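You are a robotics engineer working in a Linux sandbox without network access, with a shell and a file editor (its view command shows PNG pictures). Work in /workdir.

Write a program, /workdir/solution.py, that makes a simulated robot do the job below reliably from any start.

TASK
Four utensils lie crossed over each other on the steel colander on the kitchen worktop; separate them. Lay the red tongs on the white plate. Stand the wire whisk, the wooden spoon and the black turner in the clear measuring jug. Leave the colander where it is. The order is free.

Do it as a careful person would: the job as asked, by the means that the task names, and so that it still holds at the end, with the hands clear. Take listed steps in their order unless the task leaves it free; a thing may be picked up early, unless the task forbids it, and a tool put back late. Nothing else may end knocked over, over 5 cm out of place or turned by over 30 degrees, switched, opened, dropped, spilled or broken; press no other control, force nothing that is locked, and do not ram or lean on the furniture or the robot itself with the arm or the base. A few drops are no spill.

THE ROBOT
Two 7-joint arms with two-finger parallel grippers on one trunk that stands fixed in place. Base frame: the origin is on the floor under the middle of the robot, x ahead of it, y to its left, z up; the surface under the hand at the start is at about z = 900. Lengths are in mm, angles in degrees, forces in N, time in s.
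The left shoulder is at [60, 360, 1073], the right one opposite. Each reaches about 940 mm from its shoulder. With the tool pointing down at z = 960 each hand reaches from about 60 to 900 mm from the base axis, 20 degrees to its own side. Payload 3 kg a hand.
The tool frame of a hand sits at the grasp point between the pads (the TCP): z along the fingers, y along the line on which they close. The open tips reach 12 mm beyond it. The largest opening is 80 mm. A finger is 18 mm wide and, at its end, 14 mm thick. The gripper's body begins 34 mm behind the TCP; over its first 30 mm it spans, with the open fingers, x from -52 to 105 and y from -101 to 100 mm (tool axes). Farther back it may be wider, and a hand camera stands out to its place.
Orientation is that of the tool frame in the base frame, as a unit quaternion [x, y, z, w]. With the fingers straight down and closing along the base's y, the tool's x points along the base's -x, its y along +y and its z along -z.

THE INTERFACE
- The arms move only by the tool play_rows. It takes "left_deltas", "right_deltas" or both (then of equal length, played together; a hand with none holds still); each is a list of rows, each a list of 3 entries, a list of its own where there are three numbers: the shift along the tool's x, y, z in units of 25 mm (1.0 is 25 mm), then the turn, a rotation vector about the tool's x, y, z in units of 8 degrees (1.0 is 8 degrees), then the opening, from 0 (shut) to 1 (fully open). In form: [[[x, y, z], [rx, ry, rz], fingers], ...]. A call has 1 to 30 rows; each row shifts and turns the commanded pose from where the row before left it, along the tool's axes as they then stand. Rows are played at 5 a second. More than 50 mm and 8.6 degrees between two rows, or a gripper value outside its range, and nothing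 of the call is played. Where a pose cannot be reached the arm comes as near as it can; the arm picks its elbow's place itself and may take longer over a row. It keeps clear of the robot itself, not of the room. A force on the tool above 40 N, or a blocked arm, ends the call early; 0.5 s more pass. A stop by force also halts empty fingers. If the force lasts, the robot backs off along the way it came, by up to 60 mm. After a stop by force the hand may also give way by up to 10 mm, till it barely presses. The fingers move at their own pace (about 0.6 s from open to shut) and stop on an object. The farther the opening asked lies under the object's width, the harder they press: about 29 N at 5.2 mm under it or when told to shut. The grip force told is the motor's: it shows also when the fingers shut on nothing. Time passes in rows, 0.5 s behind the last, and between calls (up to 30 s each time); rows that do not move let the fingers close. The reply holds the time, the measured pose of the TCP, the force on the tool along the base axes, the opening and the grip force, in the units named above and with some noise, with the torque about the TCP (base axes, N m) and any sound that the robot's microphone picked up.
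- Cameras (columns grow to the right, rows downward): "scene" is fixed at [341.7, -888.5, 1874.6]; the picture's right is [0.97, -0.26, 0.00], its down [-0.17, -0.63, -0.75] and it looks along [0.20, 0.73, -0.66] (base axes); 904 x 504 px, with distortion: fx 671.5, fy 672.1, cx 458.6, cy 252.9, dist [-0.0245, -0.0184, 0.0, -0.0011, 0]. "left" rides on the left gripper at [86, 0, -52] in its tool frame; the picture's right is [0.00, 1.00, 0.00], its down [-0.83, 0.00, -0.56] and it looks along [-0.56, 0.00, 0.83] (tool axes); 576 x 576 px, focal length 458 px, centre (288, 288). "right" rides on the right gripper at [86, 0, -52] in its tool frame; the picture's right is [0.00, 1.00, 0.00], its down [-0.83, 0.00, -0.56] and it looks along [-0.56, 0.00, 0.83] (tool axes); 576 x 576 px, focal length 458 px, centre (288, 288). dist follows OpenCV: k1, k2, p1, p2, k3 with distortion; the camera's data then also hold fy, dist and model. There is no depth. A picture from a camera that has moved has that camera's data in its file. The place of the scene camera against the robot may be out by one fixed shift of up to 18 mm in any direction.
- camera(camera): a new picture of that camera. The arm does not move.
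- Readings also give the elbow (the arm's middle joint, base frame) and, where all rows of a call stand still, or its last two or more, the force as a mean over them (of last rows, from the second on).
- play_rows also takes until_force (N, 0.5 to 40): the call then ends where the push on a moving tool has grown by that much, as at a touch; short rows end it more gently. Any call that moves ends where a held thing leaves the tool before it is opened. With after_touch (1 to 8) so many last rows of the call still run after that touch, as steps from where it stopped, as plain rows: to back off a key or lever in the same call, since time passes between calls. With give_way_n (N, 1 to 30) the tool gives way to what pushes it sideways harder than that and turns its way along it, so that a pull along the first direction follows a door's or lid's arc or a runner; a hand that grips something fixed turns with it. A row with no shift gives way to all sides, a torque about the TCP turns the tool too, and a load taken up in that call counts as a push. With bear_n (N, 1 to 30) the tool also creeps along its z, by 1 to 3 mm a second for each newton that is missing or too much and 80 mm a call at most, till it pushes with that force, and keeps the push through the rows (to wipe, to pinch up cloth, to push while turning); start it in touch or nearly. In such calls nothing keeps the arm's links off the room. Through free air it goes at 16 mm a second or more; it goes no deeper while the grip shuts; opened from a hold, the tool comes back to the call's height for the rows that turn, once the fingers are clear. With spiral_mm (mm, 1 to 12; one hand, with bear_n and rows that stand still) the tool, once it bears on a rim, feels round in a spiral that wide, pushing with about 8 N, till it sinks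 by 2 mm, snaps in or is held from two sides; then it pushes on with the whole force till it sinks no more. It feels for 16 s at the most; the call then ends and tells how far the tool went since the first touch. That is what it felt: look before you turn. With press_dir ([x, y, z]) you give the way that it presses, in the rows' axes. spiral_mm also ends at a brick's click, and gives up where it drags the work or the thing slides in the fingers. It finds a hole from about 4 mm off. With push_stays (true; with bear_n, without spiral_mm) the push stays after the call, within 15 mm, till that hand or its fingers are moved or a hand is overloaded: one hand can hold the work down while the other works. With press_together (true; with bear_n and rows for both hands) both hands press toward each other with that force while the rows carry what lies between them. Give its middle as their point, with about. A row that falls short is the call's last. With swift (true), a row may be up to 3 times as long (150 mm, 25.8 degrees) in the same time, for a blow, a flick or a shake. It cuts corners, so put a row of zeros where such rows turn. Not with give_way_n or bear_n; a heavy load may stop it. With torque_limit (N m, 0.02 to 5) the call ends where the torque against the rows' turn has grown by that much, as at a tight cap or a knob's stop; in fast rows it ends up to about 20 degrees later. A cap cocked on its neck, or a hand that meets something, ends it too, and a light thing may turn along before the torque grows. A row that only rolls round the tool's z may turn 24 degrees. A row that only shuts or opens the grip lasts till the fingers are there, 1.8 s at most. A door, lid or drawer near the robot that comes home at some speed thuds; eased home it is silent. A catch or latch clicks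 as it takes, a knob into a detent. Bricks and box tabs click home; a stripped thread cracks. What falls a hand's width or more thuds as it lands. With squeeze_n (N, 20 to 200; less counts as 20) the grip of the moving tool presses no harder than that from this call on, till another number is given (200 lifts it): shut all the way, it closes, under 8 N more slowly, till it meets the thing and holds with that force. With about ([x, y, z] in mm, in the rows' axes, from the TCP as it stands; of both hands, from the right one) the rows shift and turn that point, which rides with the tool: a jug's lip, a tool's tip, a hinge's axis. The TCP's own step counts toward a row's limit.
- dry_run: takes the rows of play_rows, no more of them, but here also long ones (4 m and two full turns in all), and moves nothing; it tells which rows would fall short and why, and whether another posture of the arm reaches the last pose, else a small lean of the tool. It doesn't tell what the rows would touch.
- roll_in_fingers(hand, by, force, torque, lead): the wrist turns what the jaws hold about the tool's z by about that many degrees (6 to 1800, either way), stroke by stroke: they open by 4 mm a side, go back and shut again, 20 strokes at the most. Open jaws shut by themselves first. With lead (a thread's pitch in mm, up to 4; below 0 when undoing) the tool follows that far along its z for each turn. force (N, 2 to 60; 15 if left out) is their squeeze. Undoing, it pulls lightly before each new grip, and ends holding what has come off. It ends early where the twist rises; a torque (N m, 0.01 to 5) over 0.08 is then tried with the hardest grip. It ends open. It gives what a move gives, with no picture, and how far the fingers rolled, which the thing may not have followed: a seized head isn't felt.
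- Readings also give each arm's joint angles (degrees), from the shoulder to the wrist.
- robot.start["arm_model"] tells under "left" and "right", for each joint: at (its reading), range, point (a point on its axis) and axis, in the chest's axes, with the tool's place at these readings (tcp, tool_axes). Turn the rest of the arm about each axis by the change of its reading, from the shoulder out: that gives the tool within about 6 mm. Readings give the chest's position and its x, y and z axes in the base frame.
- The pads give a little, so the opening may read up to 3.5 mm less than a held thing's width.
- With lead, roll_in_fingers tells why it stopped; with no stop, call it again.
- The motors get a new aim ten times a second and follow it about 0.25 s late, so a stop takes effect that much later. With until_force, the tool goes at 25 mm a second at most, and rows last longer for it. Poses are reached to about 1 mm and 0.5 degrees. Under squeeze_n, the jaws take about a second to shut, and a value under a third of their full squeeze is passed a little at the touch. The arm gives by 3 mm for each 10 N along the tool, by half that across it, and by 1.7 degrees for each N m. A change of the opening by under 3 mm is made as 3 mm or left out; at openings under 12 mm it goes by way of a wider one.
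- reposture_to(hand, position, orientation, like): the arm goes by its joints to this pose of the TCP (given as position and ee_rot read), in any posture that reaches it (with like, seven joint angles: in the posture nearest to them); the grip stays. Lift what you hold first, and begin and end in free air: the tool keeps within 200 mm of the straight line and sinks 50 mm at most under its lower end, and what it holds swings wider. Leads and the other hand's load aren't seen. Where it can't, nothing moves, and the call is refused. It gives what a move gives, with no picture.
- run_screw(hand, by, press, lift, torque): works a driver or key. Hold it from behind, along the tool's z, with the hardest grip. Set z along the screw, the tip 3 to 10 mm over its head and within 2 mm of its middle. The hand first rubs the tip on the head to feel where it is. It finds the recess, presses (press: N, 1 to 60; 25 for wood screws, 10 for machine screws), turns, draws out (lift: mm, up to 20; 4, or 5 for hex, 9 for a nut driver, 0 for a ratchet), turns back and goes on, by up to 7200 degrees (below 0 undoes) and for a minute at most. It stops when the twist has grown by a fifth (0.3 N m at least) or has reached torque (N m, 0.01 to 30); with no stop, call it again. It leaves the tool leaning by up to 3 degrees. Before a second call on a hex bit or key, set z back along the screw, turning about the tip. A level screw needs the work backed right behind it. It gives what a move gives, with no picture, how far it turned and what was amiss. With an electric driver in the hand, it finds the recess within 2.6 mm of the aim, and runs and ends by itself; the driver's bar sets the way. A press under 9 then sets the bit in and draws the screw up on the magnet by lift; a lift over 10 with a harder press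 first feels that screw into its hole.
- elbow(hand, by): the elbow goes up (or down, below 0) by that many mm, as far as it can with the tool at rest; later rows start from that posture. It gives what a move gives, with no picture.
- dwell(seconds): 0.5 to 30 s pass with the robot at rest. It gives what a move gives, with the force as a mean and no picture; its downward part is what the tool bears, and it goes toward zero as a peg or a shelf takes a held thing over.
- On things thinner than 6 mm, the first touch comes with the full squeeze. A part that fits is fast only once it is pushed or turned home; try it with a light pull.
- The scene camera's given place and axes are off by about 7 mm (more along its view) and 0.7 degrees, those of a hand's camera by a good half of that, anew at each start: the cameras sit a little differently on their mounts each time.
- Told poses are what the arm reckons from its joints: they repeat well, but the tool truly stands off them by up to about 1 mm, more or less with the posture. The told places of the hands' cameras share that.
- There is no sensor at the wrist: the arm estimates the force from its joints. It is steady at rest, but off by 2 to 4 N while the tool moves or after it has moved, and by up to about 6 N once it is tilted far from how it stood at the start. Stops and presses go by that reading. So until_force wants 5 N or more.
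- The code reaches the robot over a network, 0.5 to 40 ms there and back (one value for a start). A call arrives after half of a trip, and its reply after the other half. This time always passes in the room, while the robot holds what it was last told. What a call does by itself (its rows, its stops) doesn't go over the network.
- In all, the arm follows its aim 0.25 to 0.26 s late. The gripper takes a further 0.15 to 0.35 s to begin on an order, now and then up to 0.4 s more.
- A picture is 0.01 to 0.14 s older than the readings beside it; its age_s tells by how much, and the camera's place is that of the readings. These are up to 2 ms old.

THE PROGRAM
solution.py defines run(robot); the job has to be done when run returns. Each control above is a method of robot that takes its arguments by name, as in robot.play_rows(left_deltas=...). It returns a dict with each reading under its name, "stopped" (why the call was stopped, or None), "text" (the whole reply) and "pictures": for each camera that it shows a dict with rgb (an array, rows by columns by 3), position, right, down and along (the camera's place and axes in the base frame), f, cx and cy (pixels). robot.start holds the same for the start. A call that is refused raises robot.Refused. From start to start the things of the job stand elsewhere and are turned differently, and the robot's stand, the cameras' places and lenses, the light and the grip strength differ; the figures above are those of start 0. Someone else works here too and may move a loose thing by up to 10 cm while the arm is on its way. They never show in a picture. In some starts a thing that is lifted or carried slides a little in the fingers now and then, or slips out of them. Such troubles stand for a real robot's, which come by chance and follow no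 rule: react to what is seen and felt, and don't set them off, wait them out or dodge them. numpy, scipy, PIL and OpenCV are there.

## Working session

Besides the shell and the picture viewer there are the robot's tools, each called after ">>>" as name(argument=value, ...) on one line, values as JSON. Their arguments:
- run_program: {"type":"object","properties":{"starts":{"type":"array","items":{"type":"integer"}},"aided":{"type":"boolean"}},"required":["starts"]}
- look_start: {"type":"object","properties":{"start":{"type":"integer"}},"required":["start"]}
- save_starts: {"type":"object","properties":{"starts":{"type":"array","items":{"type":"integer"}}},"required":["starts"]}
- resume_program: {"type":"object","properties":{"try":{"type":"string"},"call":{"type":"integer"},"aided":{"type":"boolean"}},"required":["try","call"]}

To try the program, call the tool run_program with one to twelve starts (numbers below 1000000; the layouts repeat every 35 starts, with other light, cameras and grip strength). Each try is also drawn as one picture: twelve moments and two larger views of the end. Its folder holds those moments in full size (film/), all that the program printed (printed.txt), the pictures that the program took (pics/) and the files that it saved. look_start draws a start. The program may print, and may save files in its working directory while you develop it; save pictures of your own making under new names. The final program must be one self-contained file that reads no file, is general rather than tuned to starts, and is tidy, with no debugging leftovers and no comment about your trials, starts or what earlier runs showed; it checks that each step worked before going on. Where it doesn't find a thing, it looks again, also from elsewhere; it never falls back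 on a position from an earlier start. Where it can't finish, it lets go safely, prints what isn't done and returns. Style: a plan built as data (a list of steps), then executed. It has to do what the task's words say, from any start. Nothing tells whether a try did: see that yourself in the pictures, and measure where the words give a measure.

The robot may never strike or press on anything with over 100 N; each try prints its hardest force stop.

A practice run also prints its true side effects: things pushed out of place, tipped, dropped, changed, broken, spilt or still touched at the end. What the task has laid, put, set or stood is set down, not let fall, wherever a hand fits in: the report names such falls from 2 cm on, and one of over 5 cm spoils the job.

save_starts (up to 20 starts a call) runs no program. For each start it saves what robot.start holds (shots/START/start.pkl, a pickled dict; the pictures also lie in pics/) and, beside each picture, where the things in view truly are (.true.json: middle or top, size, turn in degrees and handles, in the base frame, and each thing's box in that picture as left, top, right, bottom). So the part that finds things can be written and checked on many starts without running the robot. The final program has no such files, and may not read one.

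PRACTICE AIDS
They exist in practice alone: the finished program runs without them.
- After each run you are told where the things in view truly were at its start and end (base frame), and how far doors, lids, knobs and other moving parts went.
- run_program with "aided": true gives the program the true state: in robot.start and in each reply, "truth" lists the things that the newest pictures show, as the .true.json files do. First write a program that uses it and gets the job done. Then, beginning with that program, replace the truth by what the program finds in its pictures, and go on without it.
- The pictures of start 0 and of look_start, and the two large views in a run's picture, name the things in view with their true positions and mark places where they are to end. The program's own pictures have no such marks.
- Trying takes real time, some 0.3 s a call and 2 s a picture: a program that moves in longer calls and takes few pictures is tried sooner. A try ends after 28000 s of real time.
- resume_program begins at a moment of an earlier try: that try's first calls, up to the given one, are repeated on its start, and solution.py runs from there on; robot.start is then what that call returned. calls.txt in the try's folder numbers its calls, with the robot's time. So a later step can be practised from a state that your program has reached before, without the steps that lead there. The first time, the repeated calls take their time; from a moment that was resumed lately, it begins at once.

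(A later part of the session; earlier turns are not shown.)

```bash
cd /workdir && wc -l src/*.py && cat src/p0_head.py src/p1_arm.py src/p2_things.py
```

```text
    98 src/p0_head.py
   123 src/p1_arm.py
    81 src/p2_things.py
   204 src/p3_world.py
   404 src/p4_plan.py
    68 src/p5_rig.py
   240 src/p6_views.py
   335 src/p7_eyes.py
   445 src/p8_job.py
  1998 total
"""Clear four utensils off a colander: the tongs onto the plate, the others into the measuring jug.

Lengths are in mm and angles in degrees.  Poses are 4 x 4 matrices in the robot's base frame.
"""
from collections import Counter, defaultdict
from dataclasses import dataclass, field, replace
from functools import cache

import cv2
import numpy as np
from scipy.optimize import least_squares, minimize
from scipy.spatial.transform import Rotation

HANDS = ("left", "right")
CAMERAS = (*HANDS, "scene")
OTHER = {"left": "right", "right": "left"}
UP = np.array([0.0, 0.0, 1.0])


class Trouble(Exception):
    """A step did not work out; the message says why."""


class Change(Trouble):
    """Things are not as the plan took them to be, but they are in sight: a new plan is all that it takes."""


# ---------------------------------------------------------------------------------- geometry

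def dot(a, b):
    return np.einsum("...i,...i->...", a, b)


def unit(v):
    return v / np.sqrt(dot(v, v) + 1e-18)[..., None]


def heading(angle):
    a = np.radians(angle)
    return np.stack([np.cos(a), np.sin(a), np.zeros_like(a)], -1)


def turn(axes, *angles):
    """Rotation matrices from Euler angles, which may be arrays."""
    angles = np.stack(np.broadcast_arrays(*angles), -1).astype(float)
    flat = Rotation.from_euler(axes, angles.reshape(-1, len(axes)), degrees=True).as_matrix()
    return flat.reshape(angles.shape[:-1] + (3, 3))


def pose(position=(0, 0, 0), rotation=np.eye(3)):
    position = np.asarray(position, float)
    out = np.zeros(np.broadcast_shapes(position.shape[:-1], rotation.shape[:-2]) + (4, 4))
    out[..., :3, :3], out[..., :3, 3], out[..., 3, 3] = rotation, position, 1
    return out


def inverse(poses):
    back = np.swapaxes(poses[..., :3, :3], -1, -2)
    return pose(-(back @ poses[..., :3, 3:])[..., 0], back)


def apply(poses, points):
    """Points (n, 3) carried by poses (..., 4, 4): (..., n, 3)."""
    return points @ np.swapaxes(poses[..., :3, :3], -1, -2) + poses[..., None, :3, 3]


def shifted(poses, offset):
    return pose(poses[..., :3, 3] + offset, poses[..., :3, :3])


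def angle_between(a, b):
    return np.degrees(np.arccos(np.clip(dot(unit(a), unit(b)), -1, 1)))


def realigned(old, new):
    """The pose old with the origin and the x axis of new, turned no more than that takes."""
    return pose(new[:3, 3], Rotation.align_vectors([new[:3, 0]], [old[:3, 0]])[0].as_matrix() @ old[:3, :3])


def on_axis(at, *distances):
    """Points along the x axis of a pose."""
    return at[:3, 3] + np.outer(distances, at[:3, 0])


def grid(*axes):
    """All combinations of the values along the axes, one flat array for each axis."""
    return [a.ravel() for a in np.meshgrid(*axes, indexing="ij")]


def in_batches(function, rows, size):
    """function(rows), worked out for so many rows at a time to spare memory."""
    return np.concatenate([function(rows[first:first + size]) for first in range(0, max(len(rows), 1), size)])


def beads(start, end, radius, count):
    """A row of balls (x, y, z, radius)."""
    return [(*p, radius) for p in np.linspace(start, end, count)]


# ---------------------------------------------------------------------------------- the arms

UPPER_ARM, FOREARM, ELBOW_OFFSET, WRIST_OFFSET, TOOL_LENGTH = 316.0, 384.0, 82.5, 88.0, 207.0
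LINKS = [(0, 0, 0), (0, 0, -1), (0, UPPER_ARM, 1), (ELBOW_OFFSET, 0, 1),      # offset, length, sine of the twist
         (-ELBOW_OFFSET, FOREARM, -1), (0, 0, 1), (WRIST_OFFSET, 0, 1)]
FLANGE = pose((0, 0, TOOL_LENGTH), turn("z", 180))
JOINT_SENSE = {"left": np.array([-1, 1, -1, -1, -1, -1, -1]), "right": np.array([1, 1, 1, -1, 1, -1, 1])}
JOINT_ZERO = np.array([0, 0, 0, 0, 0, 180, 0])

# Balls that cover each link, in that link's frame.
LINK_BALLS = [
    beads((0, 0, -290), (0, 0, -120), 75, 3) + [(0, -70, 0, 62)],
    [(0, 0, 0, 66), (0, 0, 70, 62), (0, -110, 0, 62), (0, -180, 0, 62)],
    [(0, 0, -80, 62), (40, 25, -35, 60), (82, 55, 0, 58)],
    [(0, 0, 0, 60), (0, 0, 55, 58), (-45, 45, 25, 60), (-82, 95, 0, 62)],
    [(0, 0, -230, 62), (0, 25, -185, 58), (0, 60, -145, 42), (0, 82, -105, 36), (0, 88, -60, 38),
     (0, 78, 0, 54), (0, 35, 0, 54)],
    [(0, 0, 5, 54), (45, 5, 0, 54), (88, 38, 0, 52), (88, -15, 0, 52)],
    [(0, 0, 80, 50)] + beads((0, -55, 82), (0, 55, 82), 34, 2),
]
# The gripper's body, the block on its back and the camera on its stalk, in the tool frame.
HAND_BALLS = np.array(
    beads((0, -86, -52), (0, 86, -52), 20, 11) + beads((0, -76, -80), (0, 76, -80), 33, 6)
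    + beads((-40, 0, -66), (-40, 0, -92), 20, 2) + [(90, 0, -56, 25)] + beads((68, 0, -70), (42, 0, -88), 13, 3))


def finger_balls(opening):
    side = [(x, y, 9, 3) for x in (-6.5, 6.5) for y in (2.5, 11.5)]
    side += [(x, y, z, r) for x in (-3, 3) for y, z, r in ((7, 4, 8), (8, -6, 9), (12, -18, 11), (15, -29, 12))]
    return np.array([(x, s * (opening / 2 + y), z, r) for s in (-1, 1) for x, y, z, r in side])


class Arm:
    """Kinematics of one arm.  Joint angles are as the robot reads them, and may come in batches."""

    def __init__(self, hand, start):
        model = start["arm_model"][hand]
        self.hand = hand
        self.sense = JOINT_SENSE[hand]
        self.shoulder = np.add(start["chest position"], model["point"][0])
        self.low, self.high = np.array(model["range"], float).T

    def frames(self, joints):
        """The frames of the seven links and of the tool."""
        q = np.radians(np.asarray(joints, float) * self.sense + JOINT_ZERO)
        cos, sin = np.cos(q), np.sin(q)
        out = np.empty(q.shape[:-1] + (8, 4, 4))
        last = pose(self.shoulder)
        for i, (offset, length, twist) in enumerate(LINKS):
            step = np.zeros(q.shape[:-1] + (4, 4))
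            across, along = (2, 1) if twist else (1, 2)
            step[..., 0, 0], step[..., 0, 1], step[..., 0, 3], step[..., 3, 3] = cos[..., i], -sin[..., i], offset, 1
            step[..., across, 0], step[..., across, 1] = (twist or 1) * sin[..., i], (twist or 1) * cos[..., i]
            step[..., along, 2], step[..., along, 3] = -twist or 1, (-twist or 1) * length
            last = out[..., i, :, :] = last @ step
        out[..., 7, :, :] = last @ FLANGE
        return out

    def tool(self, joints):
        return self.frames(joints)[..., 7, :, :]

    def balls(self, joints):
        """The centres of the links' balls, and the tool's pose."""
        frames = self.frames(joints)
        parts = [apply(frames[..., i, :, :], np.array(b, float)[:, :3]) for i, b in enumerate(LINK_BALLS)]
        return np.concatenate(parts, -2), frames[..., 7, :, :]

    def slack(self, joints):
        """How far the nearest joint is from its stop."""
        return np.minimum(joints - self.low, self.high - joints).min(-1)

    def postures(self, tools, step=6.0, slack=7.0):
        """Postures that reach the tool poses, swept over the last joint: (index of the pose, joints)."""
        index, last = grid(np.arange(len(tools)), np.arange(self.low[6] + slack, self.high[6] - slack, step))
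        flange = (tools @ inverse(FLANGE))[index]
        q7 = np.radians(last * self.sense[6])[:, None]
        x6, y6 = np.cos(q7) * flange[:, :3, 0] - np.sin(q7) * flange[:, :3, 1], -flange[:, :3, 2]
        reach = flange[:, :3, 3] - WRIST_OFFSET * x6 - self.shoulder
        l1, l2 = np.hypot(UPPER_ARM, ELBOW_OFFSET), np.hypot(FOREARM, ELBOW_OFFSET)
        stretched = np.arctan2(ELBOW_OFFSET, UPPER_ARM) + np.arctan2(ELBOW_OFFSET, FOREARM)
        found = []
        with np.errstate(invalid="ignore"):
            q4 = -stretched - np.arccos((dot(reach, reach) - l1 ** 2 - l2 ** 2) / (2 * l1 * l2))
            s4, c4 = np.sin(q4)[:, None], np.cos(q4)[:, None]
            side = UPPER_ARM * s4 + ELBOW_OFFSET * (c4 - 1)
            ahead = UPPER_ARM * c4 - ELBOW_OFFSET * s4 + FOREARM
            rx, ry = dot(reach, x6), dot(reach, y6)
            for wrist in (1, -1):
                q6 = np.arctan2(rx, ry) + wrist * np.arccos(ahead[:, 0] / np.hypot(rx, ry))
                s6, c6 = np.sin(q6)[:, None], np.cos(q6)[:, None]
                y4, x5 = s6 * x6 + c6 * y6, c6 * x6 - s6 * y6
                x4 = (reach - ahead * y4) / side
                z4 = np.cross(x4, y4)
                q5 = np.arctan2(-dot(x5, z4), dot(x5, x4))
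                x3, z3 = c4 * x4 - s4 * y4, s4 * x4 + c4 * y4
                for k in (1, -1):
                    q = np.stack([np.arctan2(k * z3[:, 1], k * z3[:, 0]), k * np.arccos(z3[:, 2]),
                                  np.arctan2(-k * z4[:, 2], -k * x3[:, 2]), q4, q5, q6, q7[:, 0]], -1)
                    q = ((np.degrees(q) - JOINT_ZERO) * self.sense - self.low) % 360 + self.low
                    good = (self.slack(q) >= slack) & (q[:, 3] > np.degrees(stretched) + slack)
                    found.append((index[good], q[good]))
        return np.concatenate([f[0] for f in found]), np.concatenate([f[1] for f in found])

    def follow(self, joints, tools):
        """The posture that the least joint motion gives for nearby tool poses, and whether it gets there."""
        q = np.array(joints, float)
        for _ in range(10):
            frames = self.frames(q)
            tool = frames[..., 7, :, :]
            twist = np.cross(tool[..., :3, :3], tools[..., :3, :3], axis=-2).sum(-1) / 2
            error = np.concatenate([(tools[..., :3, 3] - tool[..., :3, 3]) / 300, twist], -1)
            if np.abs(error).max(initial=0) < 3e-4:
                break
            axes = frames[..., :7, :3, 2] * self.sense[:, None]
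            lever = (tool[..., None, :3, 3] - frames[..., :7, :3, 3]) / 300
            jac = np.concatenate([np.cross(axes, lever), axes], -1)
            gram = np.swapaxes(jac, -1, -2) @ jac + 1e-3 * np.eye(6)
            change = np.degrees(jac @ np.linalg.solve(gram, error[..., None]))[..., 0]
            change /= np.maximum(np.abs(change).max(-1, keepdims=True) / 12, 1)
            q = np.clip(q + change, self.low + 1, self.high - 1)
        return q, np.abs(error).max(-1) < 4e-3


# ---------------------------------------------------------------------------------- the things

TOP = 900.0                                     # height of the worktop
WORKTOP = (-588.0, -603.0)                      # its front edge (x) and its edge at the hob (y)
# Kitchen frame: origin under the corner of the back wall and the side panel, x into the wall, y into the panel.
FURNITURE = np.array([
    [(-610, -3000, 0), (500, 0, TOP)], [(-650, -3000, 0), (500, 0, 885)],         # worktop and hob, knobs below
    [(-4, -3000, 0), (500, 1500, 3000)], [(-3000, -3000, 0), (500, -1500, 3000)],  # walls
    [(-604, -2, 0), (500, 1500, 3000)], [(-658, 18, 0), (500, 1500, 3000)],       # side panel, fridge
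    [(-700, 52, 0), (-600, 98, 1300)],                                            # fridge handles
    [(-334, -3000, 1387), (500, 0, 3000)], [(-380, -3000, 1425), (500, 0, 3000)],  # cupboard and hood, microwave
    [(-450, -3000, 1650), (500, -560, 3000)], [(-3000, -3000, 0), (500, 1500, 760)]], float)
UNSEEN_THINGS = np.array([(-640, -1100, 0), (0, 0, 1100)], float)                 # shunned till they are found
TRUNK = np.array(beads((-20, 0, 1100), (-20, 0, 1600), 110, 6))                   # the robot's own, in the base frame

RIM_RADIUS, RIM_HEIGHT = 118.0, 1025.0          # the colander; its ears lie along its own x
COLANDER_WALL = np.array([(0, 922), (48, 922), (82, 946), (103, 980), (111, 1022), (RIM_RADIUS - 2, 1023)], float)
COLANDER_EARS = np.array([b for s in (-1, 1) for b in beads((145 * s, -26, 1021), (145 * s, 26, 1021), 5, 7)
                          + beads((120 * s, -30, 1021), (140 * s, -30, 1021), 5, 3)
                          + beads((120 * s, 30, 1021), (140 * s, 30, 1021), 5, 3)])
COLANDER_BULK = np.array([(*60 * heading(way)[:2], 975, 44) for way in np.arange(0.0, 360, 45)])
UNSEEN_PILE = np.array([(*r * heading(way)[:2], 1050, 45) for r in (50, 115, 180) for way in np.arange(0.0, 360, 20)])
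JUG_FOOT, JUG_MOUTH, JUG_FLOOR, JUG_RIM = 49.5, 59.5, 905.0, 1045.0       # its handle lies along its own x
JUG_WALL = np.array([(0, JUG_FLOOR - 2), (JUG_FOOT - 1, JUG_FLOOR - 2), (JUG_MOUTH - 1, JUG_RIM - 2)])
JUG_HANDLE = np.array(beads((68, 0, 1032), (94, 0, 1028), 11, 3) + beads((96, 0, 1010), (96, 0, 935), 11, 5)
                      + [(-64, 0, 1038, 8)])
PLATE_RADIUS, PLATE_RIM = 115.0, 924.0
PLATE_WALL = np.array([(0, 906), (70, 906), (PLATE_RADIUS - 2, PLATE_RIM - 2)])
VESSELS = {"colander": (COLANDER_WALL, COLANDER_EARS), "jug": (JUG_WALL, JUG_HANDLE), "plate": (PLATE_WALL, None)}


@dataclass
class Utensil:
    """In a utensil's frame x runs from the handle's end to the head, and z is up when it lies flat."""
    length: float
    balance: float          # where its weight acts
    slope: float            # by how much the head stands up on a flat top
    is_round: bool          # whether the fingers may come from any side
    balls: np.ndarray
    grips: list             # places for the fingers: (x, z, width)
    faces: tuple = (0,)     # the turns about x in which it can lie, as far as they differ


def tongs_balls(spread):
    arms = [b for s in (-1, 1) for z in (-5, 5) for b in beads((40, 6 * s, z), (226, s * (4 + 0.77 * spread), z), 6, 14)]
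    heads = [b for s in (-1, 1) for z in (-7, 7)
             for b in beads((238, s * (4 + 0.82 * spread), z), (278, s * (4 + spread), z), 8, 4)]
    return np.array([(8, 0, 0, 9), (25, 0, -7, 10), (25, 0, 7, 10)] + arms + heads)


UTENSILS = {
    "tongs": Utensil(287, 130, 0, False, tongs_balls(28), [(x, 0, 10 + 0.21 * x) for x in range(55, 216, 10)]),
    "whisk": Utensil(
        293, 130, 4.7, True,
        np.array([(4, 0, 0, 5)] + beads((17, 0, 0), (112, 0, 0), 10.5, 9)
                 + [(x, 0, 0, r) for x, r in ((126, 9), (140, 11), (155, 14), (172, 18), (190, 22), (212, 26), (235, 29),
                                              (252, 29), (272, 21))]),
        [(x, 0, 20) for x in range(28, 109, 10)]
        + [(x, 0, w) for x, w in ((140, 20), (152, 24), (164, 30), (175, 37), (190, 44), (202, 48), (215, 52), (230, 56),
                                  (240, 58), (250, 58))]),
    "spoon": Utensil(
        299, 165, 0.5, True,
        np.array(beads((6, 0, 0), (214, 0, 0), 6.5, 22)
                 + [(x, y * w, 2, 8) for x, w in ((228, 8), (243, 14), (258, 16), (274, 14), (289, 5)) for y in (-1, 0, 1)]),
        [(x, 0, 12) for x in range(21, 205, 10)] + [(258, 1, 48)]),
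    "turner": Utensil(
        327, 150, 1.0, False,
        np.array([b for y in (-4, 4) for b in beads((9, y, 0), (117, y, 2), 7.5, 10)]
                 + beads((128, 0, 4), (190, 0, 6), 5, 8) + beads((199, 0, 5), (226, 0, -2), 5, 4)
                 + [(x, y * w, -5, 6) for x, w in ((238, 20), (252, 32), (270, 32), (288, 32), (305, 32), (321, 30))
                    for y in (-1, -0.5, 0, 0.5, 1)]),
        [(x, 1, 21) for x in range(22, 115, 10)] + [(x, 5, 9.5) for x in range(141, 202, 10)], (0, 180)),
}


@dataclass
class Layout:
    """Where things are known to be."""
    kitchen: np.ndarray = None
    things: dict = field(default_factory=dict)
```

```bash
cd /workdir && cat src/p3_world.py
```

```text
# ---------------------------------------------------------------------------------- clearances

FAR = 60.0                                      # gaps are not measured beyond this
LINK_RADII = np.array([b[3] for link in LINK_BALLS for b in link], float)
LINK_OF_BALL = np.array([i for i, link in enumerate(LINK_BALLS) for _ in link])
LINK_SPARE = 6.0                                # the links keep this much more room than the hand


def ball_gap(points, balls):
    """Distance of points (..., 3) from a set of balls."""
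    def exact(some):
        square = dot(some, some)[:, None] - 2 * some @ own.T + dot(own, own)
        return (np.sqrt(np.maximum(square, 0)) - balls[:, 3]).min(1)

    centre = balls[:, :3].mean(0)
    flat, own = points.reshape(-1, 3) - centre, balls[:, :3] - centre
    gap = np.linalg.norm(flat, axis=1) - (np.linalg.norm(own, axis=1) + balls[:, 3]).max()
    near = gap < FAR + 70
    gap[near] = in_batches(exact, flat[near], 1000)
    return gap.reshape(points.shape[:-1])


def vessel_gap(points, centre, wall):
    """Distance of points from a thin round vessel whose wall is given as (radius, height) corners."""
    r, z = np.hypot(points[..., 0] - centre[0], points[..., 1] - centre[1]), points[..., 2]
    gap = np.maximum(r - wall[:, 0].max(), z - wall[:, 1].max())
    near = gap < FAR + 70
    spot = np.stack([r[near], z[near]], -1)[:, None] - wall[:-1]
    run = np.diff(wall, axis=0)
    share = np.clip(dot(spot, run) / dot(run, run), 0, 1)
    gap[near] = np.linalg.norm(spot - share[..., None] * run, axis=-1).min(1)
    return gap - 2


def free_sight(kitchen, eyes, sights):
    """At what multiple of each sight (..., 3) from its eye the furniture begins."""
    local = inverse(kitchen)
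    eyes, sights = eyes @ local[:3, :3].T + local[:3, 3], sights @ local[:3, :3].T + 1e-9
    sides = (FURNITURE + [[15], [-15]] - eyes[..., None, None, :]) / sights[..., None, None, :]
    near, far = sides.min(-2).max(-1), sides.max(-2).min(-1)
    return np.where((near > 0) & (near < far), near, 9999).min(-1)


def placed(balls, at):
    return np.column_stack([apply(at, balls[:, :3]), balls[:, 3]])


@dataclass
class Obstacles:
    """What a moving arm and its load must keep clear of."""
    kitchen: np.ndarray
    vessels: list = field(default_factory=list)      # (centre, wall)
    clusters: list = field(default_factory=list)     # arrays of balls
    boxes: tuple = tuple(FURNITURE)

    def gap(self, points, radii):
        """The least gap of each set of balls (..., n, 3)."""
        local = ((points - self.kitchen[:3, 3]) @ self.kitchen[:3, :3]).astype(np.float32)
        x, y, z = (np.ascontiguousarray(local[..., i]) for i in range(3))
        gap = np.full(points.shape[:-1], np.inf, np.float32)
        for low, high in np.array(self.boxes, np.float32):
            out = [np.maximum(np.maximum(a - v, v - b), 0) for v, a, b in zip((x, y, z), low, high)]
            np.minimum(gap, out[0] ** 2 + out[1] ** 2 + out[2] ** 2, out=gap)
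        gap = np.sqrt(gap)
        for centre, wall in self.vessels:
            gap = np.minimum(gap, vessel_gap(points, centre, wall))
        for balls in self.clusters:
            gap = np.minimum(gap, ball_gap(points, balls))
        return np.minimum((gap - radii).min(-1), FAR)

    def gap_at(self, poses, balls):
        gap = in_batches(lambda some: self.gap(apply(some, balls[:, :3]), balls[:, 3]), poses.reshape(-1, 4, 4), 400)
        return gap.reshape(poses.shape[:-2])


def surroundings(layout, without=(), extra=()):
    """The obstacles of a layout, leaving out the things named."""
    obstacles = Obstacles(layout.kitchen, [], [TRUNK, *extra])
    for name, (wall, handles) in VESSELS.items():
        at = layout.things.get(name)
        if at is None:
            obstacles.boxes += (UNSEEN_THINGS,)
            continue
        if name not in without:
            obstacles.vessels.append((at[:2, 3], wall))
        if handles is not None:
            obstacles.clusters.append(placed(handles, at))
    if "colander" in layout.things and layout.things.keys().isdisjoint(UTENSILS):
        obstacles.clusters.append(placed(UNSEEN_PILE, layout.things["colander"]))
    obstacles.clusters += [placed(UTENSILS[name].balls, at) for name, at in layout.things.items()
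                           if name in UTENSILS and name not in without]
    return obstacles


def hand_balls(opening):
    return np.concatenate([HAND_BALLS, finger_balls(opening)])


def link_gap(arm, joints, obstacles, carried):
    """The least gap of the links from the obstacles and from the carried balls (tool frame)."""
    def least(some):
        links, tools = arm.balls(some)
        moving, far_back = LINK_OF_BALL >= 2, LINK_OF_BALL <= 4
        seen_from_tool = (links[:, far_back] - tools[:, None, :3, 3]) @ tools[:, :3, :3]
        return np.minimum(obstacles.gap(links[:, moving], LINK_RADII[moving] + LINK_SPARE),
                          (ball_gap(seen_from_tool, carried) - LINK_RADII[far_back]).min(-1))
    return in_batches(least, np.reshape(joints, (-1, 7)), 1000).reshape(np.shape(joints)[:-1])


def full_gap(arm, joints, obstacles, carried):
    return np.minimum(link_gap(arm, joints, obstacles, carried), obstacles.gap_at(arm.tool(joints), carried))


# ---------------------------------------------------------------------------------- paths

JOINT_WEIGHT = np.array([1.0, 1.0, 0.8, 0.8, 0.5, 0.5, 0.35])
PATH_MARGIN = 22.0
SWAY, DROOP = 0.2, 0.25     # by how much a held utensil may swing and sink, for each mm from the fingers


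def joint_distance(a, b):
    return np.linalg.norm((a - b) * JOINT_WEIGHT, axis=-1)


def joint_line(a, b):
    return np.linspace(a, b, int(joint_distance(a, b) / 0.7) + 2)


def find_path(arm, start, goal, free, rng, rounds):
    """Corners of a joint path on which free(joints) holds: two trees grown together, then cut short."""
    def reach(a, b):
        line = joint_line(a, b)[1:]
        good = free(line)
        return (b, True) if good.all() else (line[max(good.argmin() - 2, 0)] if good[:3].all() else None, False)

    def grow(tree, target, longest):
        near = int(joint_distance(np.array([node for node, _ in tree]), target).argmin())
        share = min(1.0, longest / max(joint_distance(tree[near][0], target), 1e-6))
        node, whole = reach(tree[near][0], tree[near][0] + share * (target - tree[near][0]))
        if node is not None:
            tree.append((node, near))
        return node, whole and share == 1

    def branch(tree):
        nodes, i = [], len(tree) - 1
        while i >= 0:
            nodes.append(tree[i][0])
            i = tree[i][1]
        return nodes

    if reach(start, goal)[1]:
        return [start, goal]
    trees = [(start, -1)], [(goal, -1)]
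    for k in range(rounds):
        spread = rng.uniform(4, 15 + 50 * k / rounds) / JOINT_WEIGHT
        targets = np.clip(start + rng.random((40, 1)) * (goal - start) + rng.normal(size=(40, 7)) * spread,
                          arm.low + 6, arm.high - 6)
        node, _ = grow(trees[k % 2], targets[free(targets).argmax()], 30)
        if node is not None and grow(trees[1 - k % 2], node, np.inf)[1]:
            break
    else:
        return None
    path = branch(trees[0])[::-1] + branch(trees[1])[1:]
    for _ in range(60):
        if len(path) < 3:
            break
        i, j = np.sort(rng.choice(len(path) - 1, 2, replace=False))
        a, b = (path[n] + rng.random() * (path[n + 1] - path[n]) for n in (i, j))
        if reach(a, b)[1]:
            path[i + 1:j + 1] = [a, b]
    corners = [path[0]]
    while len(path) > 1:
        path = path[next((j for j in range(len(path) - 1, 1, -1) if reach(path[0], path[j])[1]), 1):]
        corners.append(path[0])
    return corners


def load_room(tools, obstacles, name, in_hand):
    """The gap that a held utensil keeps even if it turns in the fingers, and how well it is over the worktop."""
    balls = placed(UTENSILS[name].balls, in_hand)
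    points = apply(tools, balls[:, :3])
    points[..., 2] -= DROOP * np.linalg.norm((points - tools[:, None, :3, 3])[..., :2], axis=-1)
    swayed = balls[:, 3] + SWAY * np.maximum(np.linalg.norm(balls[:, :3], axis=1) - 110, 0)
    weight = apply(inverse(obstacles.kitchen) @ tools, on_axis(in_hand, UTENSILS[name].balance))[:, 0]
    return [obstacles.gap(points, swayed) + PATH_MARGIN / 2, (weight[:, 0] - WORKTOP[0]) / 2]


def safe_path(arm, start, goal, obstacles, carried, rng, held=None):
    """A joint path that keeps clear wherever its ends allow.  held: the name and in-hand pose of a utensil."""
    def room(joints):
        more = load_room(arm.tool(joints), obstacles, *held) if held else []
        return np.column_stack([full_gap(arm, joints, obstacles, carried), *more])

    ends = np.array([start, goal])
    at_ends = room(ends) - 1.5
    for growth, rounds in (((2, 2, 2), 150), ((2, 0.3, 0.7), 200), ((0.7, 0, 0), 300), ((0, -9, 0), 500)):
        def free(joints):
            wanted = at_ends + joint_distance(joints[:, None], ends)[..., None] * growth[:at_ends.shape[1]]
            return (room(joints) > np.minimum(wanted.min(1), PATH_MARGIN)).all(1)
        path = find_path(arm, start, goal, free, rng, rounds)
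        if path:
            return path
    return None
```

```bash
cd /workdir && cat src/p4_plan.py
```

```text
# ---------------------------------------------------------------------------------- choosing grasps and places

APPROACH = 50.0             # straight run of the hand along its fingers, to and from a utensil
FINGER_PLAY = 24.0          # how much wider than the utensil the fingers open
LINK_MARGIN = 4.0
STANDING_GRIP = 185.0       # held at least this far from its handle's end, a utensil reaches the jug's floor
REGRASP_COST = 5.0
DOWNWARD = np.diag([-1.0, 1.0, -1.0])


@dataclass
class Grasp:
    in_hand: np.ndarray     # the utensil's pose in the tool frame
    width: float
    cost: float = 0.0
    kind: tuple = ()        # grasps of one kind allow much the same places

    @property
    def opening(self):
        return min(4 * np.ceil((self.width + FINGER_PLAY) / 4), 80.0)

    @property
    def along(self):
        return inverse(self.in_hand)[0, 3]


@dataclass
class Visit:
    """A straight way in, a grasp or release at tool, and a straight way out."""
    hand: str
    grasp: Grasp
    at: np.ndarray          # the utensil's pose
    entry: np.ndarray       # joints at which the way in begins
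    tool: np.ndarray
    leave: np.ndarray       # tool pose at which the way out ends
    exit: np.ndarray        # joints there
    cost: float


@dataclass
class Places:
    """Poses at which a utensil may be let go, with their costs; it is lowered onto them by rise."""
    where: str
    centre: np.ndarray      # where that vessel stood when they were chosen
    poses: np.ndarray
    cost: np.ndarray
    rise: float


@dataclass
class Route:
    pick: Visit
    place: Visit
    places: Places
    cost: float


def held_balls(name, in_hand):
    return placed(tongs_balls(8) if name == "tongs" else UTENSILS[name].balls, in_hand)


def backed(tools, distance):
    return shifted(tools, -distance * tools[..., :3, 2])


def shortfall(gap, enough):
    """0 for a gap that is enough, rising to 1 for none."""
    return np.clip(1 - gap / enough, 0, None) ** 2


def cheapest(group, cost):
    """The index of the cheapest entry in each group."""
    order = np.lexsort((cost, group))
    return order[np.unique(group[order], return_index=True)[1]]


def body_gap(utensil, in_hand):
    """The gap between a held utensil and the hand's body."""
    return (ball_gap(apply(in_hand, utensil.balls[:, :3]), HAND_BALLS) - utensil.balls[:, 3]).min(-1)


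def give(utensil, in_hand):
    """By how much its weight could turn a utensil in the fingers before it comes up against the hand's body."""
    downward, free = -np.sign(in_hand[:, 0, 3] + utensil.balance * in_hand[:, 0, 0]), np.zeros(len(in_hand))
    for angle in (12, 24, 36):
        some = np.flatnonzero(free == angle - 12)
        free[some] += 12 * (body_gap(utensil, pose(rotation=turn("y", angle * downward[some])) @ in_hand[some]) > -3)
    return free


@cache
def grasps_of(name):
    """Every way to close the fingers across the utensil without the hand's body meeting it."""
    utensil, found = UTENSILS[name], []
    for x, z, width in utensil.grips:
        flat = not utensil.is_round or (name == "spoon" and width > 20)
        rolls = np.arange(-50, 51, 10) if flat else np.arange(-80, 81, 10)
        face, pitch, roll, flip, shallow = grid(utensil.faces, np.arange(-60, 61, 10), rolls, (0, 180),
                                                (0, 3, 5, 6.5, 8) if width < 35 else (0, 2.5))
        rotation = turn("XY", face + roll, pitch) @ DOWNWARD @ turn("z", flip)
        in_hand = inverse(pose([x, 0, z] - shallow[:, None] * rotation[:, :, 2], rotation))
        body, lever = body_gap(utensil, in_hand), abs(x - utensil.balance)
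        cost = ((lever / 100) ** 2 + (pitch / 65) ** 2 + (shallow / 5) ** 2 + (roll / (25 if flat else 60)) ** 2
                + shortfall(body, 10) + 2 * (flat and utensil.is_round))
        if lever > 30:
            cost += min((lever - 30) / 80, 1) * (give(utensil, in_hand) / 22) ** 2
        found += [Grasp(in_hand[i], width, cost[i], (x // 25, face[i], pitch[i], flip[i], roll[i] // 20 * flat))
                  for i in np.flatnonzero(body > 1)]
    return found


def work_postures(arm, tools, entries, leaves, obstacles, carried):
    """Postures in which the arm can run entry - tool - leave: (index, entry joints, exit joints, cost)."""
    index, joints = arm.postures(tools, step=4.0, slack=6.0)
    gap = link_gap(arm, joints, obstacles, carried)
    slack, ends = arm.slack(joints), np.stack([joints, joints])
    for side, targets in enumerate((entries, leaves)):
        for share in (0.5, 1.0):
            good = gap > LINK_MARGIN
            index, joints, gap, slack, ends = index[good], joints[good], gap[good], slack[good], ends[:, good]
            target = shifted(tools[index], share * (targets[index, :3, 3] - tools[index, :3, 3]))
            q, there = arm.follow(ends[side], target)
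            smooth = there & (np.abs(q - ends[side]).max(1) < 32) & (q[:, 3] > 32) & (arm.slack(q) > 4)
            gap = np.where(smooth, np.minimum(gap, link_gap(arm, q, obstacles, carried)), 0)
            slack, ends[side] = np.minimum(slack, arm.slack(q)), q
    cost = 2 * shortfall(gap, 36) + 1.5 * shortfall(slack, 30) + 1.5 * shortfall(joints[:, 3] - 27, 30)
    cost += 0.7 * shortfall(np.abs(joints[:, 5]), 20) + shortfall(100 - np.abs(joints[:, 0]), 40)
    good = gap > LINK_MARGIN
    return index[good], ends[0, good], ends[1, good], cost[good]


def grasping_gap(tools, grasps, squeezes, obstacles):
    """The hand's least gap as it comes in and shuts.  The fingertips may all but touch the worktop."""
    obstacles = replace(obstacles, kitchen=shifted(obstacles.kitchen, -5 * UP))
    gap = np.where(apply(tools, finger_balls(40)[:, :3])[..., 2].min(1) < TOP + 2.5, 0.0, FAR)
    sizes = np.array([(grasp.opening, 10 if squeezes else grasp.width - 4) for grasp in grasps]).reshape(-1, 2)
    for opening, shut in np.unique(sizes, axis=0):
        fingers = np.concatenate([finger_balls(width) for width in np.arange(shut, opening, 16)])
        stages = [(hand_balls(opening), distance) for distance in (0, 12, 25, APPROACH)] + [(fingers, 0)]
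        for balls, distance in stages:
            some = np.flatnonzero((sizes == (opening, shut)).all(1) & (gap > 0))
            gap[some] = np.minimum(gap[some], obstacles.gap_at(backed(tools[some], distance), balls) - distance / 10)
    return gap


def pick_options(arm, name, at, obstacles, enough=40, least=0.0, shunned=()):
    """Visits that take the utensil, at least so far from its end; the best of each kind, cheapest first.

    shunned: distances from its end at which a grasp has failed.
    """
    grasps = [g for g in grasps_of(name) if g.kind[0] * 25 + 25 > least and g.along >= least - 6]
    tools = at @ inverse(np.array([g.in_hand for g in grasps]))
    wrist = backed(tools, TOOL_LENGTH)[:, :3, 3]
    chosen = np.flatnonzero((tools[:, 2, 2] < -0.1) & (np.linalg.norm(wrist - arm.shoulder, axis=1) < 810)
                            & (obstacles.gap(backed(tools, TOOL_LENGTH + 38)[:, None, :3, 3], 52) > LINK_MARGIN))
    gap = grasping_gap(tools[chosen], [grasps[i] for i in chosen], name == "tongs", obstacles)
    chosen, gap = chosen[gap > 2], gap[gap > 2]
    cost = np.array([grasps[i].cost + 2 * sum(abs(grasps[i].along - x) < 25 for x in shunned) for i in chosen])
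    cost = cost + 5 * shortfall(gap, 10)
    inward = unit((arm.shoulder - at[:3, 3]) * [1, 1, 0])
    best, waiting = {}, list(np.argsort(cost))
    while waiting and len(best) < enough:
        batch, waiting = np.array(waiting[:120]), waiting[120:]
        some = tools[chosen[batch]]
        leaves = shifted(some, 42 * UP + 10 * inward)
        index, entry, out, strain = work_postures(arm, some, backed(some, APPROACH), leaves, obstacles, HAND_BALLS)
        for i in cheapest(index, strain):
            grasp, total = grasps[chosen[batch[index[i]]]], cost[batch[index[i]]] + strain[i]
            if grasp.kind not in best or total < best[grasp.kind].cost:
                best[grasp.kind] = Visit(arm.hand, grasp, at, entry[i], some[index[i]], leaves[index[i]], out[i], total)
        waiting = [i for i in waiting if grasps[chosen[i]].kind not in best or cost[i] + 0.3 < best[grasps[chosen[i]].kind].cost]
    return sorted(best.values(), key=lambda v: v.cost)


def headroom(arm, joints, obstacles, carried):
    """The tool pose to which the hand can rise in a straight line, drawing in toward the shoulder if it must."""
    tool = arm.tool(joints)
    inward = unit((arm.shoulder - tool[:3, 3]) * [1, 1, 0])
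    ways, joints = UP + np.outer((0, 0.3, 0.6, 1.0), inward), np.tile(joints, (4, 1))
    going = np.ones(4, bool)
    least = min(full_gap(arm, joints[:1], obstacles, carried)[0] - 2, 12)
    best = tool
    for height in range(10, 81, 10):
        targets = shifted(np.tile(tool, (4, 1, 1)), height * ways)
        joints, there = arm.follow(joints, targets)
        going &= there & (joints[:, 3] > 32) & (arm.slack(joints) > 4) & (full_gap(arm, joints, obstacles, carried) > least)
        if going.any():
            best = targets[going.argmax()]
    return best


def resting(name, poses, height):
    """The poses, raised or lowered till the utensil's lowest point is at that height."""
    balls = UTENSILS[name].balls
    lowest = poses[..., 2, 3] + (poses[..., 2, :3] @ balls[:, :3].T - balls[:, 3]).min(-1)
    return shifted(poses, (height - lowest)[..., None] * UP)


@cache
def leaning_poses(name):
    """Poses in a jug at the origin: the handle's end on the floor, the shaft just short of the rim."""
    balls = UTENSILS[name].balls
    spin, lane, lean, foot = grid(np.arange(0, 360, 30), np.arange(-33, 34, 11), np.arange(12, 37), np.arange(-42, 13, 2))
    keep = (np.hypot(foot + np.tan(np.radians(lean)) * (JUG_RIM - JUG_FLOOR), lane) - JUG_MOUTH + 18) ** 2 < 18 ** 2
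    spin, lane, lean, foot = (a[keep & (np.hypot(foot, lane) < JUG_FOOT - 5)] for a in (spin, lane, lean, foot))
    poses = resting(name, pose(np.stack([foot, lane, 0 * foot], -1), turn("YX", lean - 90, spin)), JUG_FLOOR + 2)
    gaps = vessel_gap(apply(poses, balls[:, :3]), (0, 0), JUG_WALL[1:]) - balls[:, 3]
    good = np.flatnonzero(gaps.min(1) > 2.5)
    rim_gap = gaps[:, balls[:, 0] > 100].min(1)
    cost = ((35 - lean) / 14) ** 2 + (rim_gap / 12) ** 2 + 0.5 * shortfall(gaps.min(1), 7)
    best = good[cheapest((spin * 1000 + lane * 10 + (foot > -15))[good], cost[good])]
    return poses[best], cost[best]


def settled(name, jug, ways):
    """How a utensil comes to rest in the jug when it leans these ways."""
    return resting(name, pose(jug[:3, 3] - 40 * heading(ways), turn("ZY", ways, 34 - 90)), JUG_FLOOR)


def lean_way(jug, poses):
    """The bearing at which leaning utensils cross the jug's rim."""
    at_rim = poses[..., :3, 3] + poses[..., :3, 0] * ((JUG_RIM - poses[..., 2, 3]) / poses[..., 2, 0])[..., None]
    return np.degrees(np.arctan2(at_rim[..., 1] - jug[1, 3], at_rim[..., 0] - jug[0, 3]))


def clear_places(where, name, poses, cost, rise, layout, room):
    """Keep the places onto which the utensil can be lowered without meeting other things."""
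    obstacles, gap = surroundings(layout, (name, where)), np.full(len(poses), FAR)
    for height in np.linspace(0, rise, 9):
        some = gap > room / 16
        gap[some] = np.minimum(gap[some], obstacles.gap_at(shifted(poses[some], height * UP), UTENSILS[name].balls))
    good = gap > room / 16
    return Places(where, layout.things[where][:3, 3], poses[good], (cost + 3 * shortfall(gap, room))[good], rise)


def jug_places(name, layout, hindrance):
    """hindrance(ways): what leaning those ways costs the work still to come."""
    poses, cost = leaning_poses(name)
    ways = pose(layout.things["jug"][:3, 3], turn("z", np.arange(0, 360, 15)))
    poses, cost = (ways[:, None] @ poses).reshape(-1, 4, 4), np.tile(cost, len(ways))
    cost = cost + hindrance(lean_way(layout.things["jug"], poses))
    return clear_places("jug", name, poses, cost, JUG_RIM - JUG_FLOOR + 20, layout, 14)


def plate_places(layout):
    """The tongs lying across the plate, their middle over its middle."""
    way, along, across, roll = grid(np.arange(0, 360, 10), (-18, 0, 18), (-18, 0, 18), (-30, -15, 0, 15, 30))
    poses = (pose(layout.things["plate"][:3, 3] + (PLATE_RIM + 16) * UP, turn("z", way))
             @ pose(np.stack([along - UTENSILS["tongs"].length / 2, across, 0 * way], -1), turn("x", roll)))
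    cost = (along ** 2 + across ** 2) / 600 + (roll / 20) ** 2
    return clear_places("plate", "tongs", poses, cost, 70, layout, 20)


def spare_places(name, layout, arms):
    """Free spots to lay a utensil down for a new grasp, best with its head toward a shoulder at a handy distance."""
    utensil = UTENSILS[name]
    spins = np.arange(-90, 91, 30) if name == "whisk" else np.arange(-40, 41, 20)
    x, y, way, face, spin, drop = grid(np.arange(-500, -99, 50), np.arange(-1000, -99, 50), np.arange(0, 360, 20),
                                       utensil.faces, spins, (4, 11))
    local = pose(np.stack([x, y, 0 * x], -1), turn("ZYX", way, -utensil.slope, face + spin)) @ pose((-utensil.length / 2, 0, 0))
    ends = apply(local, np.array([(0, 0, 0), (utensil.length, 0, 0)]))
    on_hob = (ends[..., 1] < WORKTOP[1] - 30).all(1) & (ends[..., 1] > -1070).all(1)
    good = (ends[..., 0] > WORKTOP[0] + 50).all(1) & (on_hob | (ends[..., 1] > WORKTOP[1] + 30).all(1))
    poses = resting(name, layout.kitchen @ local[good], TOP + drop[good])
    neck = apply(poses, np.array([(200.0, 0, 0)]))[:, 0]
    reach = [(neck - arm.shoulder) * [1, 1, 0] for arm in arms]
    cost = np.min([((np.linalg.norm(r, axis=1) - 620) / 130) ** 2 + (angle_between(-r, poses[:, :3, 0]) / 50) ** 2
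                   for r in reach], 0) + (0.5 * on_hob + (spin / 35) ** 2 * (name != "whisk") + drop / 20)[good]
    obstacles = surroundings(layout, (name,))
    for height in (110, 240):       # room for the hand and the wrist that will take it again
        cost += 6 * shortfall(obstacles.gap((neck + height * (UP + poses[:, :3, 0] / 2))[:, None], 45), 60)
    poses, cost = poses[cost < 8], cost[cost < 8]
    over_plate = np.array([(*layout.things["plate"][:2, 3], TOP + 55, PLATE_RADIUS - 10)])
    good = surroundings(layout, (name,), [over_plate]).gap_at(shifted(poses, 45 * UP), utensil.balls) > 30
    return Places("spare spot", None, poses[good], cost[good], 70)


def place_options(arm, name, grasp, places, obstacles, start, most=40):
    """Visits that set the held utensil down, cheapest first, counting the way from the joints start."""
    tools = places.poses @ inverse(grasp.in_hand)
    outward = unit((tools[:, :3, 3] - arm.shoulder) * [1, 1, 0])
    wrist = backed(tools, TOOL_LENGTH)[:, :3, 3]
    swing = np.arccos(np.clip(((arm.tool(start)[:3, :3] * tools[:, :3, :3]).sum((1, 2)) - 1) / 2, -1, 1))
    chosen = np.flatnonzero((tools[:, 2, 2] < 0.2) & (dot(tools[:, :3, 2], outward) > -0.6)
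                            & (np.linalg.norm(wrist - arm.shoulder, axis=1) < 810))
    chosen = chosen[obstacles.gap(wrist[chosen, None], 55) > LINK_MARGIN]
    chosen = chosen[np.argsort((places.cost + 0.4 * swing)[chosen])[:900]]
    balls, gap = hand_balls(grasp.opening), np.full(len(chosen), FAR)
    spare = 0 if places.where == "spare spot" else 3
    for back, up in ((0, 0), (0.5, 0), (1, 0), (0, 0.2), (0, 0.4), (0, 0.7), (0, 1)):
        moved = shifted(backed(tools[chosen], back * APPROACH), up * places.rise * UP)
        gap = np.minimum(gap, obstacles.gap_at(moved, balls) - 4 * (back + up > 0))
        chosen, gap = chosen[gap > spare], gap[gap > spare]
    cost = places.cost[chosen] + (2.5 * shortfall(gap, 22) if spare else shortfall(gap, 6))
    order = np.argsort(cost + 0.4 * swing[chosen])
    load, visits = np.concatenate([HAND_BALLS, held_balls(name, grasp.in_hand)]), []
    for first in range(0, len(order), most):
        batch = order[first:first + most]
        if visits and cost[batch].min() + 1.5 > min(v.cost for v in visits):
            break
        some = tools[chosen[batch]]
        leaves = backed(some, APPROACH)
        index, entry, out, strain = work_postures(arm, some, shifted(some, places.rise * UP), leaves, obstacles, load)
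        total = cost[batch][index] + strain + joint_distance(entry, start) / 80
        visits += [Visit(arm.hand, grasp, places.poses[chosen[batch[index[i]]]], entry[i], some[index[i]], leaves[index[i]],
                         out[i], total[i]) for i in cheapest(index, total)]
    return sorted(visits, key=lambda v: v.cost)


def hindrance_for(name, layout, arms, later):
    """The cost of standing this utensil a given way, for taking the later ones afterwards."""
    ways = np.arange(0, 360, 15.0)
    standing = apply(settled(name, layout.things["jug"], ways), UTENSILS[name].balls[:, :3])
    radii = UTENSILS[name].balls[:, 3]
    cost = np.zeros(len(ways))
    for other in later:
        obstacles, options = surroundings(layout, (name, other)), []
        for arm in arms.values():
            for least, extra in ((STANDING_GRIP, 0), (0, REGRASP_COST / 2)):
                for visit in pick_options(arm, other, layout.things[other], obstacles, 15, least):
                    links, tools = arm.balls(np.array([visit.entry, visit.exit]))
                    body = [np.column_stack([part, LINK_RADII + LINK_SPARE]) for part in links]
                    body += [placed(hand_balls(50), tool) for tool in (*tools, visit.tool)]
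                    gap = (ball_gap(standing, np.concatenate(body)) - radii).min(1)
                    options.append(visit.cost + extra + 8 * shortfall(np.maximum(gap, -10), 45))
        if options:
            best = np.min(options, 0)
            cost += best - best.min()
    outward = layout.things["jug"][:3, 3] * [1, 1, 0] - (arms["left"].shoulder + arms["right"].shoulder) * [0.5, 0.5, 0]
    toward_robot = np.maximum(angle_between(heading(ways), outward) - 60, 0)
    cost += any(other != "tongs" for other in later) * (toward_robot / 60) ** 2
    return lambda way: np.interp(way, ways, cost, period=360)


def pairings(arms, name, picks, places, obstacles, budget=14):
    """Routes from the most promising picks to the places, cheapest first."""
    found = []
    for count, pick in enumerate(sorted(picks, key=lambda v: v.cost)):
        if count >= (budget if found else 4 * budget) or (found and pick.cost + 1 > min(r.cost for r in found)):
            break
        found += [Route(pick, place, places, pick.cost + place.cost)
                  for place in place_options(arms[pick.hand], name, pick.grasp, places, obstacles, pick.exit)[:2]]
    return sorted(found, key=lambda route: route.cost)


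def goal_places(name, layout, arms, later):
    if name == "tongs":
        return plate_places(layout)
    return jug_places(name, layout, hindrance_for(name, layout, arms, later))


def transfers(arms, name, layout, goal, may_regrasp, shunned):
    """Routes that take the utensil to its goal, or else to a spare spot, cheapest first."""
    obstacles, at = surroundings(layout, (name,)), layout.things[name]
    least = STANDING_GRIP if goal.where == "jug" else 0.0
    picks = [v for arm in arms.values() for v in pick_options(arm, name, at, obstacles, 40, least, shunned)]
    found = pairings(arms, name, picks, goal, obstacles)
    if not found or (may_regrasp and found[0].cost > goal.cost.min() + REGRASP_COST + 2):
        spots = spare_places(name, layout, arms.values())
        picks = [v for arm in arms.values() for v in pick_options(arm, name, at, obstacles, 15, 0, shunned)]
        found += [replace(route, cost=route.cost + REGRASP_COST + goal.cost.min(initial=0))
                  for route in pairings(arms, name, picks, spots, obstacles, 6)]
    return sorted(found, key=lambda route: route.cost)


# ---------------------------------------------------------------------------------- choosing where to look from

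def hidden(eyes, points, balls, kitchen):
    """Which points (n, 3) the balls and the furniture hide from each eye (m, 3): (m, n)."""
    sight = points - eyes[:, None]
    to_ball = balls[:, :3] - eyes[:, None]
    length = np.linalg.norm(sight, axis=-1)[..., None]
    along = sight @ np.swapaxes(to_ball, 1, 2) / length
    behind = (dot(to_ball, to_ball)[:, None] - along ** 2 < balls[:, 3] ** 2) & (along > 0) & (along < length - 8)
    return behind.any(-1) | (free_sight(kitchen, eyes[:, None], sight) < 1)


def look_postures(arm, mount, points, blockers, liking, obstacles, start):
    """Postures in which the hand's camera shows the points, best first.  liking(sights) is the cost of a direction."""
    middle = (points.min(0) + points.max(0)) / 2
    way, height, distance = grid(np.arange(0, 360, 15), np.arange(20, 81, 12), np.arange(280, 701, 60))
    facing = turn("ZY", way, 90 + height)
    eyes = middle - distance[:, None] * facing[:, :, 2]
    unseen = in_batches(lambda some: hidden(some, points, blockers, obstacles.kitchen), eyes, 100)
    cost = distance / 130 + liking(facing[:, :, 2]) + 10 * unseen.mean(1)
    near = (np.linalg.norm(eyes - arm.shoulder, axis=1) < 850) & (obstacles.gap(eyes[:, None], 25) > 40)
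    index, roll = grid(np.flatnonzero(near), np.arange(0, 360, 20))
    cameras = pose(eyes[index], facing[index] @ turn("z", roll) @ turn("x", -4))
    seen = apply(inverse(cameras), points)
    right, down = np.abs(seen[..., 0] / seen[..., 2]), seen[..., 1] / seen[..., 2]
    cut_off = (np.maximum(right, np.abs(down)) > 0.58) | ((right > 0.35) & (down > 0.27))      # or behind a finger
    cost, tools = cost[index] + 14 * cut_off.mean(1), cameras @ inverse(mount)
    order, found = np.argsort(cost), []
    for first in range(0, len(order), 300):
        batch = order[first:first + 300]
        if found and cost[batch[0]] + 0.6 > min(found)[0]:
            break
        batch = batch[obstacles.gap_at(tools[batch], HAND_BALLS) > 35]
        index, joints = arm.postures(tools[batch], step=15.0, slack=10.0)
        gap = full_gap(arm, joints, obstacles, hand_balls(80))
        total = cost[batch][index] + joint_distance(joints, start) / 90 + 4 * shortfall(gap, FAR) + 99 * (gap < 25)
        found += [(total[i], tuple(joints[i])) for i in cheapest(index, total) if gap[i] >= 25]
    return [np.array(joints) for _, joints in sorted(found)]
```

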